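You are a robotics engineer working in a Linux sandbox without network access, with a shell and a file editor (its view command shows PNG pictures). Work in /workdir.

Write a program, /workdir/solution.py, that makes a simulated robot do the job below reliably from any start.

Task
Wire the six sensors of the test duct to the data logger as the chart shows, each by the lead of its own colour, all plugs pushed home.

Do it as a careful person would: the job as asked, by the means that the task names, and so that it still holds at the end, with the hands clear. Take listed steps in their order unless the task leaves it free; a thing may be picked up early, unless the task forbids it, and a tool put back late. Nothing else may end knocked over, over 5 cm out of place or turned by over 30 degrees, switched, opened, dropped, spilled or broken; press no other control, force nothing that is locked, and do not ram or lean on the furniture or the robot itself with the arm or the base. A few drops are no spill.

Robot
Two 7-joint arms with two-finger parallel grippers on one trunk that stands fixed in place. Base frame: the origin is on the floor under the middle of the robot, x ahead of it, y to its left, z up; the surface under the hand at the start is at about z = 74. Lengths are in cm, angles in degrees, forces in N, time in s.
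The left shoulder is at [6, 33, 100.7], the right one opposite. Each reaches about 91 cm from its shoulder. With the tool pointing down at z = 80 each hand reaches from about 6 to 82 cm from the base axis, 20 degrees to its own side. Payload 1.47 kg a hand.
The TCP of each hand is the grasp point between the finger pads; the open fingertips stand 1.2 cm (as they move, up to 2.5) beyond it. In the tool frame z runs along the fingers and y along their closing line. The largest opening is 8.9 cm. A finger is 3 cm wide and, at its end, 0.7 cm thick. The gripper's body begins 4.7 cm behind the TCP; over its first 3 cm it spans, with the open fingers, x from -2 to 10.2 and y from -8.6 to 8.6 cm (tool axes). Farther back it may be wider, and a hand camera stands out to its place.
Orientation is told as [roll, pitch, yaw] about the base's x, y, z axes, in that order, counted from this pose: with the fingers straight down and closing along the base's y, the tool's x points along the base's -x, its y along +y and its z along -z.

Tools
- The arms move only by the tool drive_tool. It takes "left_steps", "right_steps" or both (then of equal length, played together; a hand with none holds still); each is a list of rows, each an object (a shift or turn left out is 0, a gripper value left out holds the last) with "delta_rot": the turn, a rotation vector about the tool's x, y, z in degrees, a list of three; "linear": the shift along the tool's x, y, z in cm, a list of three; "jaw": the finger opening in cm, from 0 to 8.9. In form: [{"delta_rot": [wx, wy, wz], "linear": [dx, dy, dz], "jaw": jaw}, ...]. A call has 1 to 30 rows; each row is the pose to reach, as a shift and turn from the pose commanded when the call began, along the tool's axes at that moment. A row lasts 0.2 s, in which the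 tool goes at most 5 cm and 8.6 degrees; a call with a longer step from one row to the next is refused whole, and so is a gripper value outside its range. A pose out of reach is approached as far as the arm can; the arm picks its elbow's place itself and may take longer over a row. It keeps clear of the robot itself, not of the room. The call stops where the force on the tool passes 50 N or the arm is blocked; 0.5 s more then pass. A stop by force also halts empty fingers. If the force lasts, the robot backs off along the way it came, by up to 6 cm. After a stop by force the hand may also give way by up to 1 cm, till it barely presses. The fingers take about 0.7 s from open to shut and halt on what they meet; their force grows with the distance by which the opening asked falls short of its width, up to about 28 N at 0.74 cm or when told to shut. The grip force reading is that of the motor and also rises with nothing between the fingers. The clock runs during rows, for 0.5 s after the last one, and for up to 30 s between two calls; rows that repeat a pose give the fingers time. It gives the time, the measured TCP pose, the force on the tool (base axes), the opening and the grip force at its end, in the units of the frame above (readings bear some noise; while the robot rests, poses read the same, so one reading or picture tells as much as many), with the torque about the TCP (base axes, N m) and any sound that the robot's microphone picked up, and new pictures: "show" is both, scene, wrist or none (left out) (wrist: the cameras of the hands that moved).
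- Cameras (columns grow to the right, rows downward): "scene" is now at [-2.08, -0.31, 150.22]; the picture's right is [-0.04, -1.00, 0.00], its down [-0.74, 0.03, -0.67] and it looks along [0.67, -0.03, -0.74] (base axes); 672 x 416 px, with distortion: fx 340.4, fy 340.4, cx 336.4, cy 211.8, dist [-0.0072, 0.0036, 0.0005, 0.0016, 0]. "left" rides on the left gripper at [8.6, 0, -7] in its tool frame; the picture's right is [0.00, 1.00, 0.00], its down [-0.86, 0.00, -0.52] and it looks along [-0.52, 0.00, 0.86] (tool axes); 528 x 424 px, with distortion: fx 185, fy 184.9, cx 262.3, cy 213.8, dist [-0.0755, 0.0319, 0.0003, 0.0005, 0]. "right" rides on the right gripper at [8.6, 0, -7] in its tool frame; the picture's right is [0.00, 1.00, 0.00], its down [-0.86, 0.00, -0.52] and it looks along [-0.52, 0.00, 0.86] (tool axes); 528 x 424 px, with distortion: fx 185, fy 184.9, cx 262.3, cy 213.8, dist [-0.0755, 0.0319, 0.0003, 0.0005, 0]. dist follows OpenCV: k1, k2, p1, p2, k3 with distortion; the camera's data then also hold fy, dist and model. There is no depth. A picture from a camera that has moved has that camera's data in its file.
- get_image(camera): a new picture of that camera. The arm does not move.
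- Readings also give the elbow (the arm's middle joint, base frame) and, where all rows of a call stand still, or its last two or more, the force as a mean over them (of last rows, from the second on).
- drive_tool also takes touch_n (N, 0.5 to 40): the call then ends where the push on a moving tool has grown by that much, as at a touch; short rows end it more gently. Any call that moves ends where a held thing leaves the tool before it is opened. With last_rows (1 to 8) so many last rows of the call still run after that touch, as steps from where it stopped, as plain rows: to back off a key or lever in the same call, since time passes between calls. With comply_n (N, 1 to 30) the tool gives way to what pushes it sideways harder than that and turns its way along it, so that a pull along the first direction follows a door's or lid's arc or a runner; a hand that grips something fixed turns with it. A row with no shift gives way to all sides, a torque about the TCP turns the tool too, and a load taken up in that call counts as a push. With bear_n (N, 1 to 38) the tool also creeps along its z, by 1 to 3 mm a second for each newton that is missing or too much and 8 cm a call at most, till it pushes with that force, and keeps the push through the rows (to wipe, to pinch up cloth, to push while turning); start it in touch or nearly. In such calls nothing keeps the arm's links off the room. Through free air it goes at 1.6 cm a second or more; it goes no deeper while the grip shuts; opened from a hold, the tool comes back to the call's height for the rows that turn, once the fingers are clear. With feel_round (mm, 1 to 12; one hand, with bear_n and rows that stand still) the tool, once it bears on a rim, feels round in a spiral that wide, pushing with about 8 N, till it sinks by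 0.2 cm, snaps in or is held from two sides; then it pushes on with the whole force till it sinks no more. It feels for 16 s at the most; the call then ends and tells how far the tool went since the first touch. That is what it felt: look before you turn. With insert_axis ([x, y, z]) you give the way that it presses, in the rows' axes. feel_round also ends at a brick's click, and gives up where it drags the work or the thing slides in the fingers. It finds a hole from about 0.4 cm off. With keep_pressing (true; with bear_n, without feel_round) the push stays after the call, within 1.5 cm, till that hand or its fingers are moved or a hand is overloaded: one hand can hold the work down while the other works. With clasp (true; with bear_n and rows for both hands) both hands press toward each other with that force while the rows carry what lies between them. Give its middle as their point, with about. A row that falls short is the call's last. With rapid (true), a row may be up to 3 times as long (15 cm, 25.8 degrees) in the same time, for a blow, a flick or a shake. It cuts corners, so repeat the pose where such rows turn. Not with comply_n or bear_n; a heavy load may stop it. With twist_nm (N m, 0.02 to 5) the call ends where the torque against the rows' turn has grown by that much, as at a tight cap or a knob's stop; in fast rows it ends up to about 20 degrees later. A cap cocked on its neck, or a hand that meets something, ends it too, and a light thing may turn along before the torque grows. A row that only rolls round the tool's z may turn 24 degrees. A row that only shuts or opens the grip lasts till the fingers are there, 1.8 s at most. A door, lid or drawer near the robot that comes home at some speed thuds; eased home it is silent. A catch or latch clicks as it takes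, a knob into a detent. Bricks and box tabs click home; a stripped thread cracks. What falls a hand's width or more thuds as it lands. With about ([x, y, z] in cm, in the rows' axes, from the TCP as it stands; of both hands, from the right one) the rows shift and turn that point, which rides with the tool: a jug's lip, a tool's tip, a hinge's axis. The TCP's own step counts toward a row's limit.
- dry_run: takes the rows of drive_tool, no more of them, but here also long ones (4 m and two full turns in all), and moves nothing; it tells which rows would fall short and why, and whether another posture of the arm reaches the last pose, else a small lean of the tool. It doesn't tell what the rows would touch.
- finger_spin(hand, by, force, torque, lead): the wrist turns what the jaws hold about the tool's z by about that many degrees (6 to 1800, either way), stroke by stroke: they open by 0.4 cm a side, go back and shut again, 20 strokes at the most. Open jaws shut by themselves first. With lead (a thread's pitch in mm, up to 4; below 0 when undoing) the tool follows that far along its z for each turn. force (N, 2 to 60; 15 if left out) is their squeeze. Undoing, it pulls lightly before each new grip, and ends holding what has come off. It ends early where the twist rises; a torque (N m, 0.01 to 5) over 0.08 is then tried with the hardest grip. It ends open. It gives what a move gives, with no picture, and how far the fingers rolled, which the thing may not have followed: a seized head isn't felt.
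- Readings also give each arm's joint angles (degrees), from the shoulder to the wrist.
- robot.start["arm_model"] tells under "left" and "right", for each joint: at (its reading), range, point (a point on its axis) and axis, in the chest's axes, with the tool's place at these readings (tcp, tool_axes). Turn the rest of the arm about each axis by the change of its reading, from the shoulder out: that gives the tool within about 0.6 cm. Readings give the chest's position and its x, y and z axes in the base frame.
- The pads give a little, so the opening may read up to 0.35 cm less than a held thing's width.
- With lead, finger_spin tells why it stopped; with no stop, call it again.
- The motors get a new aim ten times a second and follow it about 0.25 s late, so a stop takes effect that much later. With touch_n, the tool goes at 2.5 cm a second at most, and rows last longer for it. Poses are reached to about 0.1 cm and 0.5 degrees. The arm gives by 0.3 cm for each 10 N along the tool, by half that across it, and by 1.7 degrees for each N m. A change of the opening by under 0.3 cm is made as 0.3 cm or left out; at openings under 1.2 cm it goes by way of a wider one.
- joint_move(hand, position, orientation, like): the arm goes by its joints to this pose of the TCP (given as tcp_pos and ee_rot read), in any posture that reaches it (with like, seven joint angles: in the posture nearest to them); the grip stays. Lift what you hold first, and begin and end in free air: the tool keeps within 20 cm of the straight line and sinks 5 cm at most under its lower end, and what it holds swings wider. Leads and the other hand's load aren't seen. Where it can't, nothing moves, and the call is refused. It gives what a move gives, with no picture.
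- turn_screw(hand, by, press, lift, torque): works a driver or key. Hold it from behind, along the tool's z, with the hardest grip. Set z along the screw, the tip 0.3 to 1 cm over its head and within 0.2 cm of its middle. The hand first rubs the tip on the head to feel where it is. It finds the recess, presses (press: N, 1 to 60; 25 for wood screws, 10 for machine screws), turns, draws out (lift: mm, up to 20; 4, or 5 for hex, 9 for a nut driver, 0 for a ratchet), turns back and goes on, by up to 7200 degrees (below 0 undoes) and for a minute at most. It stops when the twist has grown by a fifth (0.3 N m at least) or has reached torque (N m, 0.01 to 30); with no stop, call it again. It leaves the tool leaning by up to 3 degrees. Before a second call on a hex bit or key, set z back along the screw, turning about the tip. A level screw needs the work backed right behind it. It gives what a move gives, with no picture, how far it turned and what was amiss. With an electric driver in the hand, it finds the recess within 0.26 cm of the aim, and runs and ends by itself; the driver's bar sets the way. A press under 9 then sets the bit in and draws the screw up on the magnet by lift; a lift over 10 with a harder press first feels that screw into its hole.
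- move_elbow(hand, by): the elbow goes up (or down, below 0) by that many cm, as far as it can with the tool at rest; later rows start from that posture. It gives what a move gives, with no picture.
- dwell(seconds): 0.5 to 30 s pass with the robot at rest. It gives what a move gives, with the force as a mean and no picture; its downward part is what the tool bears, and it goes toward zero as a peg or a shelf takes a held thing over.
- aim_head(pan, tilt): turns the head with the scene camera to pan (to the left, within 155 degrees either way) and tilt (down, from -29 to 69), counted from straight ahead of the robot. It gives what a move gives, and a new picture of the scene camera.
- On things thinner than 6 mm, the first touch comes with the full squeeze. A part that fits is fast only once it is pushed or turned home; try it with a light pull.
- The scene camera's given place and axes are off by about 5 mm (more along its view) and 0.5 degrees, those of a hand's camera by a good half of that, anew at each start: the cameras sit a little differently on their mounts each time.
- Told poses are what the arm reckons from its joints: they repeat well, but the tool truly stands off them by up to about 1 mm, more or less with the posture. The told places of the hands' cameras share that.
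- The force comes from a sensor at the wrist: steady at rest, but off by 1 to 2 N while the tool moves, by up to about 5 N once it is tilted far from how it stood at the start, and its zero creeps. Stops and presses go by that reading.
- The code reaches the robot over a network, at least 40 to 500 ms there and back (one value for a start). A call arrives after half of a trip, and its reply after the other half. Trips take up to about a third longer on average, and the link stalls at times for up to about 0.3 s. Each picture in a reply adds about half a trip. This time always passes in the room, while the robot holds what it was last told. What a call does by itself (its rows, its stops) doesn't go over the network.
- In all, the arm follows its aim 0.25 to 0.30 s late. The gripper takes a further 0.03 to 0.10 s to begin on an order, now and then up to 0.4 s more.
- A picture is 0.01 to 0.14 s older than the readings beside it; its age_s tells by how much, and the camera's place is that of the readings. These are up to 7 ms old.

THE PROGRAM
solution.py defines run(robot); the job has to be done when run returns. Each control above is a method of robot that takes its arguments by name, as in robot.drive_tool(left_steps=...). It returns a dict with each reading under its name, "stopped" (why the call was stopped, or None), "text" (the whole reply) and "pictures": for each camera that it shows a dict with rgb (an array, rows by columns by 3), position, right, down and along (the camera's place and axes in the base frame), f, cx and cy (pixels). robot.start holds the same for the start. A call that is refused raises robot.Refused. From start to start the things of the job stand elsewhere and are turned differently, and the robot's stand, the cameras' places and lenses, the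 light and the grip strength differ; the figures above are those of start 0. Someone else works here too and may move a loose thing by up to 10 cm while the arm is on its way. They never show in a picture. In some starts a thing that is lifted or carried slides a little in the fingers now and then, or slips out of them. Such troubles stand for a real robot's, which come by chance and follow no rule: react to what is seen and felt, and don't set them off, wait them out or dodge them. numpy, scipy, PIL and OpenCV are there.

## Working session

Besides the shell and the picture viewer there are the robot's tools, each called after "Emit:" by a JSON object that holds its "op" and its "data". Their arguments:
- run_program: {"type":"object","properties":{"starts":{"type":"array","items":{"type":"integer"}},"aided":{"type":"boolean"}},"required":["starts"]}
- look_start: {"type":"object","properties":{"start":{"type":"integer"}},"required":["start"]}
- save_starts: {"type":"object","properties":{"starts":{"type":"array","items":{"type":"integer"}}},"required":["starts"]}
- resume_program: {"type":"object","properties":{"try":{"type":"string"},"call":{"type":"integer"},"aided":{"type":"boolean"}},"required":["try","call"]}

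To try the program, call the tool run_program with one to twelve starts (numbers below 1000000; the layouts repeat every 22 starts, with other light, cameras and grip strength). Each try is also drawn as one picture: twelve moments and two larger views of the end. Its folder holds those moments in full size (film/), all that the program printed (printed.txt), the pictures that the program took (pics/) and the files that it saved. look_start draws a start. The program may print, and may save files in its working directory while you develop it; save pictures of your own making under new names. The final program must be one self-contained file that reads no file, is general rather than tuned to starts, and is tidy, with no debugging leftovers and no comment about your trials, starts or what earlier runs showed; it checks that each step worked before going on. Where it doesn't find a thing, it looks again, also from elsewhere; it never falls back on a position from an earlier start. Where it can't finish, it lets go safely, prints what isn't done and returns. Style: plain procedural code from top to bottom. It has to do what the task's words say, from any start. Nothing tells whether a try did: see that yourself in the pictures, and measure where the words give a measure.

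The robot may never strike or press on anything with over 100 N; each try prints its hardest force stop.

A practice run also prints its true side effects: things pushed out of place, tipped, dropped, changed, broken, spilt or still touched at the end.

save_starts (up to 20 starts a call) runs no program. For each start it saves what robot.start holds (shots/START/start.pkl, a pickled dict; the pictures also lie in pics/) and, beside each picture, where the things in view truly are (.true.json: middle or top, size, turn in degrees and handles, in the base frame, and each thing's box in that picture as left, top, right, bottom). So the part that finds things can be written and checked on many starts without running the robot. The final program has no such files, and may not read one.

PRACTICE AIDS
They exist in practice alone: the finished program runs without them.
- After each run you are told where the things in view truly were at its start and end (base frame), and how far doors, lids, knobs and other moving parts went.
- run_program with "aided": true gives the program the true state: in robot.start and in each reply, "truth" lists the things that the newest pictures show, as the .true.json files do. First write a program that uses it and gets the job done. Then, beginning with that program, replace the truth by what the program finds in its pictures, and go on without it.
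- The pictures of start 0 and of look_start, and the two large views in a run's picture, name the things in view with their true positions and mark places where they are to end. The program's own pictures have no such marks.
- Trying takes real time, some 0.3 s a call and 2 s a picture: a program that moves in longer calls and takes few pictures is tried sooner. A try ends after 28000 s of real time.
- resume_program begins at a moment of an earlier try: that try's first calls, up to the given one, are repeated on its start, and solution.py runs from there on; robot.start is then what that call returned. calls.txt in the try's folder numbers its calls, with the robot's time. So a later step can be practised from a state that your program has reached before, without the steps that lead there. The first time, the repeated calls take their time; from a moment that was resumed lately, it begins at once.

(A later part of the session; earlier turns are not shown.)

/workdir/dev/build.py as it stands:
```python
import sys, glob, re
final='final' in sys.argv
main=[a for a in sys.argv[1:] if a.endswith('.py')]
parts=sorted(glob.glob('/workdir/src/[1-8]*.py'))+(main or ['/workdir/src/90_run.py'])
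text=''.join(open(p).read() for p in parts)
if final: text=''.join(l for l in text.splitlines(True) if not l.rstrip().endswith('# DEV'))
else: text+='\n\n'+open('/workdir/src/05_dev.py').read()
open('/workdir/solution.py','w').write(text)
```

```bash
cd /workdir; python3 dev/build.py final; echo long: $(awk 'length>120' solution.py | wc -l) dev: $(grep -c "DEV" solution.py); python3 -c "import solution" && rm -rf dev/src_v20 && cp -r src dev/src_v20 && cp solution.py dev/solution_v20.py; diff dev/solution_v19.py solution.py
```

```text
long: 0 dev: 0
693c693
< def locate(robot, world, hand, plug, radius):
---
> def locate(robot, world, hand, plug, radius, least=0.9):
700,701c700,701
<     plugs = [other for other in loose_in_view(world, view, [plug['colour']], 0.9)
<              if distance(other) < min(radius, (other['score'] - 0.9) / 0.04)]
---
>     plugs = [other for other in loose_in_view(world, view, [plug['colour']], least)
>              if distance(other) < min(radius, (other['score'] - least) / 0.04)]
966c966
<     One that lies too near the rig or another lead is first moved clear, by another means each time.
---
>     One that lies too near the rig, or beside or under another lead, is first moved clear, by another means each time.
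978,979c978,983
<             found, view = locate(robot, world, hand, plug, 1.5)
<             if found is None or abs(wrap(found['pose'][2] - plug['pose'][2])) > 15:
---
>             found, view = locate(robot, world, hand, plug, 1.5, 0.6 if attempt else 0.9)
>             if found and abs(wrap(found['pose'][2] - plug['pose'][2])) <= 15:
>                 grip = close_on_plug(robot, world, hand, found, view, style['pitch'], tilt, attempt >= 2)
>                 if grip:
>                     return {**style, **grip}
>             elif attempt % 2 == 0:
981,983d984
<             grip = close_on_plug(robot, world, hand, found, view, style['pitch'], tilt, attempt >= 2)
<             if grip:
<                 return {**style, **grip}
1238a1240
>     A doubtful sighting on the open bench waits till the leads round it are gone.
1249c1251,1252
<         return -plug['depth'] + 12 * sum(covered) + 15 * second + 10 * end['tries'] + 30 * (belief(world, plug) < 0.9)
---
>         doubtful = belief(world, plug) < 0.9 and plug['depth'] < -8
>         return -plug['depth'] + 12 * sum(covered) + 15 * second + 10 * end['tries'] + 30 * doubtful
```

Emit:
{"op": "run_program", "data": {"starts": [154,155,156,157,158,159,160,161,162,163,164]}}

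```text
start 154: the program ran to its end; ended at 515 s after 296 calls; force stops 0; side effects: none; picture: runs/037_start154/film.png
truly, at the start (base frame, cm): red lead middle [46.0, 1.2, 74.4]; red plug middle [49.2, 36.8, 74.7], turned -4.0 degrees; red plug middle [43.5, -34.4, 74.7], turned 180.0 degrees; yellow lead middle [64.9, -3.9, 74.3]; yellow plug middle [66.5, 32.6, 74.7], turned 178.0 degrees; yellow plug middle [63.3, -40.5, 74.7], turned -3.0 degrees; green lead middle [44.6, -13.7, 74.3]; green plug middle [41.7, 22.9, 74.7], turned 0.0 degrees; green plug middle [47.7, -50.5, 74.7], turned -178.0 degrees; blue lead middle [47.9, -0.8, 74.4]; blue plug middle [41.9, 34.1, 74.7], turned -174.0 degrees; blue plug middle [54.9, -35.4, 74.7], turned 18.0 degrees; white lead middle [50.2, -9.2, 74.3]; white plug middle [51.4, 27.2, 74.7], turned -3.0 degrees; white plug middle [49.0, -45.5, 74.7], turned -4.0 degrees; orange lead middle [57.2, -5.2, 74.3]
truly, at the end (base frame, cm): red lead middle [52.2, 6.1, 75.8]; red plug middle [69.4, 20.9, 79.0], turned -88.0 degrees; red plug middle [69.5, -9.0, 79.0], turned -91.0 degrees; yellow lead middle [54.3, 7.1, 75.7]; yellow plug middle [69.5, 29.3, 79.0], turned 88.0 degrees; yellow plug middle [69.4, -15.0, 79.0], turned 90.0 degrees; green lead middle [51.1, -7.1, 76.0]; green plug middle [69.5, 8.3, 79.0], turned 90.0 degrees; green plug middle [69.4, -21.0, 79.0], turned 88.0 degrees; blue lead middle [54.1, -5.5, 76.1]; blue plug middle [69.5, 16.7, 79.0], turned 89.0 degrees; blue plug middle [69.4, -27.0, 79.0], turned 93.0 degrees; white lead middle [53.0, -13.0, 75.9]; white plug middle [69.5, -0.1, 79.0], turned -89.0 degrees; white plug middle [69.5, -33.0, 79.0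], turned -92.0 degrees; orange lead middle [54.3, -18.7, 75.6]
All six leads are plugged home at both ends.

start 155: the program ran to its end; ended at 494 s after 274 calls; force stops 0; side effects: none; picture: runs/037_start155/film.png
truly, at the start (base frame, cm): red lead middle [52.6, 4.0, 74.3]; red plug middle [54.8, 39.7, 74.7], turned 177.0 degrees; red plug middle [50.5, -31.7, 74.7], turned -4.0 degrees; yellow lead middle [59.9, -4.9, 74.4]; yellow plug middle [60.8, 31.6, 74.7], turned -2.0 degrees; yellow plug middle [54.0, -40.3, 74.7], turned 154.0 degrees; green lead middle [35.8, -9.8, 74.3]; green plug middle [35.1, 27.6, 74.7], turned -179.0 degrees; green plug middle [36.5, -47.1, 74.7], turned 1.0 degrees; blue lead middle [49.4, -9.9, 74.3]; blue plug middle [49.1, 25.9, 74.7], turned 0.0 degrees; blue plug middle [49.7, -45.7, 74.7], turned -120.0 degrees; white lead middle [40.1, 6.1, 74.3]; white plug middle [41.9, 42.6, 74.7], turned -3.0 degrees; white plug middle [38.3, -30.5, 74.7], turned 177.0 degrees; orange lead middle [58.9, -13.9, 74.3]
truly, at the end (base frame, cm): red lead middle [48.4, 1.1, 75.9]; red plug middle [64.5, 20.9, 79.0], turned -88.0 degrees; red plug middle [64.4, -9.0, 79.0], turned -92.0 degrees; yellow lead middle [50.2, 5.2, 75.7]; yellow plug middle [64.5, 29.3, 79.0], turned -86.0 degrees; yellow plug middle [64.5, -15.0, 79.0], turned -91.0 degrees; green lead middle [46.1, -6.4, 75.8]; green plug middle [64.4, 8.3, 79.0], turned 86.0 degrees; green plug middle [64.5, -21.0, 79.0], turned -90.0 degrees; blue lead middle [49.9, -6.0, 75.8]; blue plug middle [64.5, 16.7, 79.0], turned -79.0 degrees; blue plug middle [64.5, -27.0, 79.0], turned -92.0 degrees; white lead middle [48.7, -12.5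, 75.9]; white plug middle [64.4, -0.1, 79.0], turned 89.0 degrees; white plug middle [64.5, -33.0, 79.0], turned 95.0 degrees; orange lead middle [50.1, -13.7, 76.1]
All six leads are plugged home at both ends.

start 156: the program ran to its end; ended at 697 s after 360 calls; force stops 0; side effects: none; picture: runs/037_start156/film.png
truly, at the start (base frame, cm): red lead middle [48.3, 2.9, 74.3]; red plug middle [46.5, 38.7, 74.7], turned -177.0 degrees; red plug middle [50.2, -32.8, 74.7], turned 3.0 degrees; yellow lead middle [61.0, 3.6, 74.4]; yellow plug middle [54.3, 38.9, 74.7], turned 10.0 degrees; yellow plug middle [68.2, -31.7, 74.7], turned -178.0 degrees; green lead middle [41.0, -7.1, 74.3]; green plug middle [42.1, 30.3, 74.7], turned 178.0 degrees; green plug middle [39.9, -44.5, 74.7], turned -2.0 degrees; blue lead middle [67.4, -6.6, 74.4]; blue plug middle [68.5, 28.8, 74.7], turned -2.0 degrees; blue plug middle [64.6, -41.7, 74.7], turned -175.0 degrees; white lead middle [50.4, -7.2, 74.3]; white plug middle [54.8, 28.3, 74.7], turned 157.0 degrees; white plug middle [52.2, -43.7, 74.7], turned 4.0 degrees; orange lead middle [60.9, -7.9, 74.3]
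truly, at the end (base frame, cm): red lead middle [52.0, 5.5, 75.9]; red plug middle [69.5, 20.9, 79.0], turned 88.0 degrees; red plug middle [69.5, -9.0, 79.0], turned 91.0 degrees; yellow lead middle [61.4, 5.3, 75.8]; yellow plug middle [69.5, 29.3, 79.0], turned -89.0 degrees; yellow plug middle [69.4, -15.1, 79.0], turned -89.0 degrees; green lead middle [51.1, -6.5, 76.0]; green plug middle [69.5, 8.3, 79.0], turned -78.0 degrees; green plug middle [69.5, -21.0, 79.0], turned -90.0 degrees; blue lead middle [60.8, -7.1, 75.9]; blue plug middle [69.5, 16.7, 79.0], turned -90.0 degrees; blue plug middle [69.5, -27.0, 79.0], turned -91.0 degrees; white lead middle [52.2, -15.2, 75.7]; white plug middle [69.3, -0.1, 79.0], turned 68.0 degrees; white plug middle [69.3, -33.0, 79.0], turned 90.0 degrees; orange lead middle [60.9, -12.0, 75.7]
All six leads are plugged home at both ends.

start 157: the program ran to its end; ended at 538 s after 330 calls; force stops 0; side effects: none; picture: runs/037_start157/film.png
truly, at the start (base frame, cm): red lead middle [54.5, 6.1, 74.5]; red plug middle [48.7, 41.2, 74.7], turned 6.0 degrees; red plug middle [55.6, -29.0, 74.7], turned 172.0 degrees; yellow lead middle [65.1, 4.8, 74.3]; yellow plug middle [62.5, 41.3, 74.7], turned -176.0 degrees; yellow plug middle [67.8, -31.7, 74.7], turned 4.0 degrees; green lead middle [46.9, -7.9, 74.4]; green plug middle [48.1, 28.8, 74.7], turned -11.0 degrees; green plug middle [45.8, -44.8, 74.7], turned 178.0 degrees; blue lead middle [52.5, -4.4, 74.3]; blue plug middle [51.2, 30.9, 74.7], turned 17.0 degrees; blue plug middle [50.0, -40.1, 74.7], turned 174.0 degrees; white lead middle [47.8, 11.5, 74.6]; white plug middle [54.0, 46.9, 74.7], turned 161.0 degrees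; white plug middle [44.4, -24.4, 74.7], turned 2.0 degrees; orange lead middle [58.2, -0.7, 74.3]
truly, at the end (base frame, cm): red lead middle [53.6, 6.6, 76.0]; red plug middle [69.4, 25.9, 79.0], turned 88.0 degrees; red plug middle [69.5, -4.0, 79.0], turned 91.0 degrees; yellow lead middle [54.7, 11.9, 75.5]; yellow plug middle [69.5, 34.3, 78.9], turned -90.0 degrees; yellow plug middle [69.5, -10.0, 79.0], turned -92.0 degrees; green lead middle [51.3, -2.9, 75.7]; green plug middle [69.5, 13.3, 79.0], turned -86.0 degrees; green plug middle [69.3, -16.0, 78.9], turned -97.0 degrees; blue lead middle [54.5, -1.2, 75.7]; blue plug middle [69.5, 21.7, 79.0], turned 89.0 degrees; blue plug middle [69.4, -22.0, 79.0], turned 93.0 degrees; white lead middle [53.2, -7.4, 76.3]; white plug middle [69.4, 4.9, 79.0], turned 91.0 degrees; white plug middle [69.5, -28.0, 79.0], turned 90.0 degrees; orange lead middle [54.8, -8.6, 75.8]
All six leads are plugged home at both ends.

start 158: the program ran to its end; ended at 592 s after 306 calls; force stops 0; side effects: none; picture: runs/037_start158/film.png
truly, at the start (base frame, cm): red lead middle [50.4, 0.1, 74.3]; red plug middle [50.0, 35.9, 74.7], turned -175.0 degrees; red plug middle [50.4, -35.7, 74.7], turned 0.0 degrees; yellow lead middle [57.1, 9.0, 74.4]; yellow plug middle [52.8, 45.3, 74.7], turned -173.0 degrees; yellow plug middle [67.6, -25.0, 74.7], turned 38.0 degrees; green lead middle [47.1, -8.7, 74.5]; green plug middle [41.1, 27.6, 74.7], turned 7.0 degrees; green plug middle [50.5, -45.3, 74.7], turned -173.0 degrees; blue lead middle [53.5, -4.9, 74.3]; blue plug middle [48.9, 30.4, 74.7], turned 14.0 degrees; blue plug middle [54.2, -40.6, 74.7], turned -179.0 degrees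; white lead middle [46.4, 5.0, 74.3]; white plug middle [46.2, 41.1, 74.7], turned 0.0 degrees; white plug middle [45.4, -30.9, 74.7], turned -174.0 degrees; orange lead middle [62.0, -0.4, 74.3]
truly, at the end (base frame, cm): red lead middle [52.8, 6.9, 75.8]; red plug middle [69.4, 25.9, 79.0], turned -39.0 degrees; red plug middle [69.4, -4.0, 79.0], turned -91.0 degrees; yellow lead middle [54.1, 11.1, 75.6]; yellow plug middle [69.5, 34.3, 79.0], turned -88.0 degrees; yellow plug middle [69.3, -10.0, 79.0], turned 94.0 degrees; green lead middle [51.4, -1.8, 75.9]; green plug middle [69.3, 13.3, 79.0], turned -88.0 degrees; green plug middle [69.4, -16.0, 78.9], turned -96.0 degrees; blue lead middle [54.7, -1.6, 75.8]; blue plug middle [69.5, 21.7, 79.0], turned -87.0 degrees; blue plug middle [69.4, -22.0, 78.9], turned -95.0 degrees; white lead middle [52.5, -8.7, 75.9]; white plug middle [69.5, 4.9, 79.0], turned -87.0 degrees; white plug middle [69.5, -28.0, 79.0], turned -92.0 degrees; orange lead middle [54.7, -11.7, 75.8]
All six leads are plugged home at both ends.

start 159: the program ran to its end; ended at 552 s after 318 calls; force stops 0; side effects: none; picture: runs/037_start159/film.png
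truly, at the start (base frame, cm): red lead middle [60.8, -14.9, 74.3]; red plug middle [67.3, 20.2, 74.7], turned 173.0 degrees; red plug middle [54.3, -49.9, 74.7], turned 174.0 degrees; yellow lead middle [52.2, 4.4, 74.3]; yellow plug middle [52.5, 41.0, 74.7], turned 180.0 degrees; yellow plug middle [52.0, -32.1, 74.7], turned 0.0 degrees; green lead middle [43.3, -12.0, 74.3]; green plug middle [40.1, 25.2, 74.7], turned -175.0 degrees; green plug middle [46.5, -49.3, 74.7], turned 4.0 degrees; blue lead middle [64.2, -12.5, 74.4]; blue plug middle [64.8, 22.8, 74.7], turned 168.0 degrees; blue plug middle [64.2, -48.0, 74.7], turned -1.0 degrees; white lead middle [46.0, -6.3, 74.3]; white plug middle [47.2, 30.3, 74.7], turned -2.0 degrees; white plug middle [44.8, -42.8, 74.8], turned -133.0 degrees; orange lead middle [59.7, -2.6, 74.4]
truly, at the end (base frame, cm): red lead middle [54.8, 0.9, 75.8]; red plug middle [69.4, 20.9, 79.0], turned -88.0 degrees; red plug middle [69.5, -9.0, 79.0], turned -90.0 degrees; yellow lead middle [53.9, 7.0, 75.9]; yellow plug middle [69.5, 29.3, 79.0], turned -89.0 degrees; yellow plug middle [69.5, -15.0, 79.0], turned -91.0 degrees; green lead middle [51.1, -5.9, 76.0]; green plug middle [69.5, 8.3, 79.0], turned 89.0 degrees; green plug middle [69.4, -21.0, 79.0], turned 90.0 degrees; blue lead middle [54.5, -5.4, 75.9]; blue plug middle [69.5, 16.7, 79.0], turned -87.0 degrees; blue plug middle [69.3, -27.0, 79.0], turned 93.0 degrees; white lead middle [52.4, -14.2, 75.9]; white plug middle [69.5, -0.1, 79.0], turned -89.0 degrees; white plug middle [69.4, -33.0, 79.0], turned -90.0 degrees; orange lead middle [54.5, -14.3, 75.9]
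All six leads are plugged home at both ends.

start 160: the program ran to its end; ended at 547 s after 306 calls; force stops 0; side effects: none; picture: runs/037_start160/film.png
truly, at the start (base frame, cm): red lead middle [43.9, 8.8, 74.3]; red plug middle [49.6, 44.0, 74.7], turned 173.0 degrees; red plug middle [38.3, -26.4, 74.7], turned -9.0 degrees; yellow lead middle [58.7, 0.1, 74.3]; yellow plug middle [57.7, 36.6, 74.7], turned -178.0 degrees; yellow plug middle [59.7, -36.5, 74.7], turned 1.0 degrees; green lead middle [32.7, -9.6, 74.3]; green plug middle [31.8, 27.8, 74.7], turned -178.0 degrees; green plug middle [33.8, -46.9, 74.7], turned 1.0 degrees; blue lead middle [46.8, -9.1, 74.5]; blue plug middle [41.1, 25.7, 74.7], turned -172.0 degrees; blue plug middle [50.3, -44.3, 74.7], turned 6.0 degrees; white lead middle [46.2, 6.7, 74.4]; white plug middle [44.8, 42.9, 74.7], turned 172.0 degrees; white plug middle [45.5, -29.5, 74.7], turned -14.0 degrees; orange lead middle [46.7, -2.5, 74.4]
truly, at the end (base frame, cm): red lead middle [42.7, 9.8, 75.8]; red plug middle [59.4, 25.9, 79.0], turned 88.0 degrees; red plug middle [59.5, -4.0, 79.0], turned 90.0 degrees; yellow lead middle [45.5, 9.7, 75.7]; yellow plug middle [59.5, 34.3, 79.0], turned -89.0 degrees; yellow plug middle [59.3, -10.1, 79.0], turned -91.0 degrees; green lead middle [41.0, -2.2, 75.9]; green plug middle [59.3, 13.3, 79.0], turned 51.0 degrees; green plug middle [59.4, -16.0, 79.0], turned -90.0 degrees; blue lead middle [45.3, -3.2, 76.1]; blue plug middle [59.4, 21.7, 79.0], turned -88.0 degrees; blue plug middle [59.4, -22.1, 79.0], turned 94.0 degrees; white lead middle [44.4, -5.6, 75.8]; white plug middle [59.5, 4.9, 79.0], turned -89.0 degrees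; white plug middle [59.5, -28.0, 79.0], turned -93.0 degrees; orange lead middle [45.3, -7.7, 75.7]
All six leads are plugged home at both ends.

start 161: the program ran to its end; ended at 587 s after 341 calls; force stops 0; side effects: none; picture: runs/037_start161/film.png
truly, at the start (base frame, cm): red lead middle [57.7, -27.3, 74.4]; red plug middle [58.1, 8.3, 74.7], turned -3.0 degrees; red plug middle [58.5, -63.0, 74.7], turned -178.0 degrees; yellow lead middle [57.7, -2.1, 74.4]; yellow plug middle [50.6, 33.7, 74.7], turned 9.0 degrees; yellow plug middle [64.7, -37.9, 74.7], turned -169.0 degrees; green lead middle [49.7, -25.2, 74.3]; green plug middle [51.9, 12.1, 74.7], turned 177.0 degrees; green plug middle [47.6, -62.5, 74.7], turned -3.0 degrees; blue lead middle [64.3, -12.6, 74.3]; blue plug middle [61.8, 23.1, 74.7], turned 3.0 degrees; blue plug middle [66.8, -48.3, 74.7], turned 2.0 degrees; white lead middle [46.2, -8.5, 74.3]; white plug middle [48.2, 28.0, 74.7], turned -3.0 degrees; white plug middle [44.1, -45.0, 74.7], turned 177.0 degrees; orange lead middle [55.4, -13.3, 74.4]
truly, at the end (base frame, cm): red lead middle [55.9, -11.4, 75.9]; red plug middle [69.5, 10.9, 79.0], turned 89.0 degrees; red plug middle [69.5, -19.0, 79.0], turned -88.0 degrees; yellow lead middle [54.7, -0.8, 75.6]; yellow plug middle [69.4, 19.3, 79.0], turned 90.0 degrees; yellow plug middle [69.3, -25.0, 78.9], turned 96.0 degrees; green lead middle [51.3, -17.5, 75.7]; green plug middle [69.4, -1.7, 79.0], turned 81.0 degrees; green plug middle [69.5, -31.0, 79.0], turned -90.0 degrees; blue lead middle [56.2, -17.2, 75.8]; blue plug middle [69.5, 6.7, 79.0], turned -88.0 degrees; blue plug middle [69.5, -37.0, 79.0], turned -91.0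 degrees; white lead middle [52.2, -25.1, 75.8]; white plug middle [69.5, -10.1, 79.0], turned -90.0 degrees; white plug middle [69.5, -43.0, 79.0], turned -91.0 degrees; orange lead middle [54.8, -23.5, 75.6]
All six leads are plugged home at both ends.

start 162: the program ran to its end; ended at 436 s after 270 calls; force stops 0; side effects: none; picture: runs/037_start162/film.png
truly, at the start (base frame, cm): red lead middle [51.0, -18.7, 74.4]; red plug middle [50.7, 17.0, 74.7], turned -1.0 degrees; red plug middle [50.8, -54.3, 74.7], turned -177.0 degrees; yellow lead middle [56.3, 0.0, 74.5]; yellow plug middle [52.6, 35.1, 74.7], turned -3.0 degrees; yellow plug middle [56.3, -35.2, 74.7], turned 177.0 degrees; green lead middle [36.9, 2.5, 74.3]; green plug middle [38.1, 39.8, 74.7], turned 178.0 degrees; green plug middle [35.7, -34.9, 74.7], turned -2.0 degrees; blue lead middle [59.0, -0.6, 74.3]; blue plug middle [56.4, 35.1, 74.7], turned 4.0 degrees; blue plug middle [61.6, -36.2, 74.7], turned -174.0 degrees; white lead middle [40.8, -6.3, 74.3]; white plug middle [41.3, 30.2, 74.7], turned -1.0 degrees; white plug middle [40.3, -42.9, 74.7], turned 179.0 degrees; orange lead middle [53.6, -10.1, 74.4]
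truly, at the end (base frame, cm): red lead middle [50.6, -6.5, 76.3]; red plug middle [64.5, 15.9, 79.0], turned -88.0 degrees; red plug middle [64.4, -14.0, 79.0], turned -89.0 degrees; yellow lead middle [48.6, 1.6, 75.7]; yellow plug middle [64.4, 24.3, 78.9], turned -83.0 degrees; yellow plug middle [64.4, -20.0, 78.9], turned -95.0 degrees; green lead middle [47.5, -10.4, 76.0]; green plug middle [64.4, 3.3, 79.0], turned -91.0 degrees; green plug middle [64.5, -26.0, 79.0], turned -129.0 degrees; blue lead middle [50.3, -9.1, 75.6]; blue plug middle [64.4, 11.7, 79.0], turned -86.0 degrees; blue plug middle [64.5, -32.0, 79.0], turned -93.0 degrees; white lead middle [46.9, -21.0, 75.9]; white plug middle [64.4, -5.1, 79.0], turned -89.0 degrees; white plug middle [64.4, -38.0, 79.0], turned -86.0 degrees; orange lead middle [50.1, -18.0, 75.8]
All six leads are plugged home at both ends.

start 163: the program ran to its end; ended at 491 s after 302 calls; force stops 0; side effects: none; picture: runs/037_start163/film.png
truly, at the start (base frame, cm): red lead middle [57.3, -24.3, 74.3]; red plug middle [58.6, 11.4, 74.7], turned 178.0 degrees; red plug middle [56.0, -60.1, 74.7], turned -2.0 degrees; yellow lead middle [61.6, -20.9, 74.3]; yellow plug middle [62.7, 15.6, 74.7], turned 178.0 degrees; yellow plug middle [60.5, -57.5, 74.7], turned -2.0 degrees; green lead middle [36.2, -21.4, 74.3]; green plug middle [37.2, 15.9, 74.7], turned 179.0 degrees; green plug middle [35.3, -58.8, 74.7], turned -2.0 degrees; blue lead middle [54.5, -4.8, 74.5]; blue plug middle [49.9, 30.3, 74.7], turned 5.0 degrees; blue plug middle [58.3, -40.0, 74.7], turned -170.0 degrees; white lead middle [41.7, -10.4, 74.3]; white plug middle [41.8, 26.2, 74.7], turned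 0.0 degrees; white plug middle [41.7, -47.0, 74.7], turned 180.0 degrees; orange lead middle [55.0, -2.0, 74.3]
truly, at the end (base frame, cm): red lead middle [49.8, -9.7, 75.8]; red plug middle [64.4, 10.9, 79.0], turned 87.0 degrees; red plug middle [64.5, -19.0, 79.0], turned 92.0 degrees; yellow lead middle [49.7, -5.8, 75.9]; yellow plug middle [64.5, 19.3, 79.0], turned -87.0 degrees; yellow plug middle [64.4, -25.0, 79.0], turned -94.0 degrees; green lead middle [46.0, -17.4, 76.0]; green plug middle [64.4, -1.7, 79.0], turned 73.0 degrees; green plug middle [64.4, -31.0, 79.0], turned -89.0 degrees; blue lead middle [49.5, -13.6, 75.8]; blue plug middle [64.5, 6.7, 79.0], turned -89.0 degrees; blue plug middle [64.4, -37.0, 79.0], turned -93.0 degrees; white lead middle [47.0, -25.9, 76.0]; white plug middle [64.5, -10.1, 79.0], turned -90.0 degrees; white plug middle [64.4, -43.0, 79.0], turned -92.0 degrees; orange lead middle [51.0, -22.0, 76.0]
All six leads are plugged home at both ends.

start 164: the program ran to its end; ended at 472 s after 272 calls; force stops 0; side effects: none; picture: runs/037_start164/film.png
truly, at the start (base frame, cm): red lead middle [57.3, -4.2, 74.4]; red plug middle [50.4, 30.2, 74.7], turned 6.0 degrees; red plug middle [63.0, -38.1, 74.7], turned 171.0 degrees; yellow lead middle [66.8, -17.0, 74.3]; yellow plug middle [65.2, 19.5, 74.7], turned -177.0 degrees; yellow plug middle [68.5, -53.5, 74.7], turned 3.0 degrees; green lead middle [44.9, 2.3, 74.3]; green plug middle [46.9, 39.6, 74.7], turned -2.0 degrees; green plug middle [43.0, -35.0, 74.7], turned -3.0 degrees; blue lead middle [59.3, -7.4, 74.4]; blue plug middle [63.5, 27.8, 74.7], turned 172.0 degrees; blue plug middle [53.8, -42.3, 74.7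], turned -4.0 degrees; white lead middle [48.9, -16.4, 74.4]; white plug middle [41.0, 19.0, 74.7], turned 24.0 degrees; white plug middle [52.7, -52.8, 74.7], turned -173.0 degrees; orange lead middle [57.2, -10.2, 74.3]
truly, at the end (base frame, cm): red lead middle [55.7, -3.0, 76.2]; red plug middle [69.4, 15.9, 79.0], turned -89.0 degrees; red plug middle [69.4, -14.0, 79.0], turned -86.0 degrees; yellow lead middle [57.0, -2.1, 76.0]; yellow plug middle [69.4, 24.2, 79.0], turned 94.0 degrees; yellow plug middle [69.4, -20.0, 79.0], turned 94.0 degrees; green lead middle [51.1, -11.3, 75.9]; green plug middle [69.3, 3.3, 79.0], turned -90.0 degrees; green plug middle [69.5, -26.0, 79.0], turned -102.0 degrees; blue lead middle [55.5, -8.8, 75.7]; blue plug middle [69.5, 11.7, 79.0], turned 88.0 degrees; blue plug middle [69.4, -32.0, 79.1], turned -70.0 degrees; white lead middle [51.8, -21.0, 75.9]; white plug middle [69.5, -5.1, 79.0], turned -90.0 degrees; white plug middle [69.4, -38.0, 79.0], turned -90.0 degrees; orange lead middle [54.0, -19.3, 75.6]
All six leads are plugged home at both ends.
```

```bash
cd /workdir; cmp solution.py dev/solution_v20.py && cmp solution.py runs/037_start164/solution.py && echo same_as_run; python3 dev/orange.py /tmp/o.png runs/037_start*
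```

```text
same_as_run
runs/037_start154 scene pictures 14 low pictures 26
runs/037_start155 scene pictures 14 low pictures 25
runs/037_start156 scene pictures 16 low pictures 29
runs/037_start157 scene pictures 15 low pictures 29
runs/037_start158 scene pictures 15 low pictures 27
runs/037_start159 scene pictures 14 low pictures 29
runs/037_start160 scene pictures 14 low pictures 26
runs/037_start161 scene pictures 14 low pictures 30
runs/037_start162 scene pictures 14 low pictures 24
runs/037_start163 scene pictures 14 low pictures 28
runs/037_start164 scene pictures 14 low pictures 25
```

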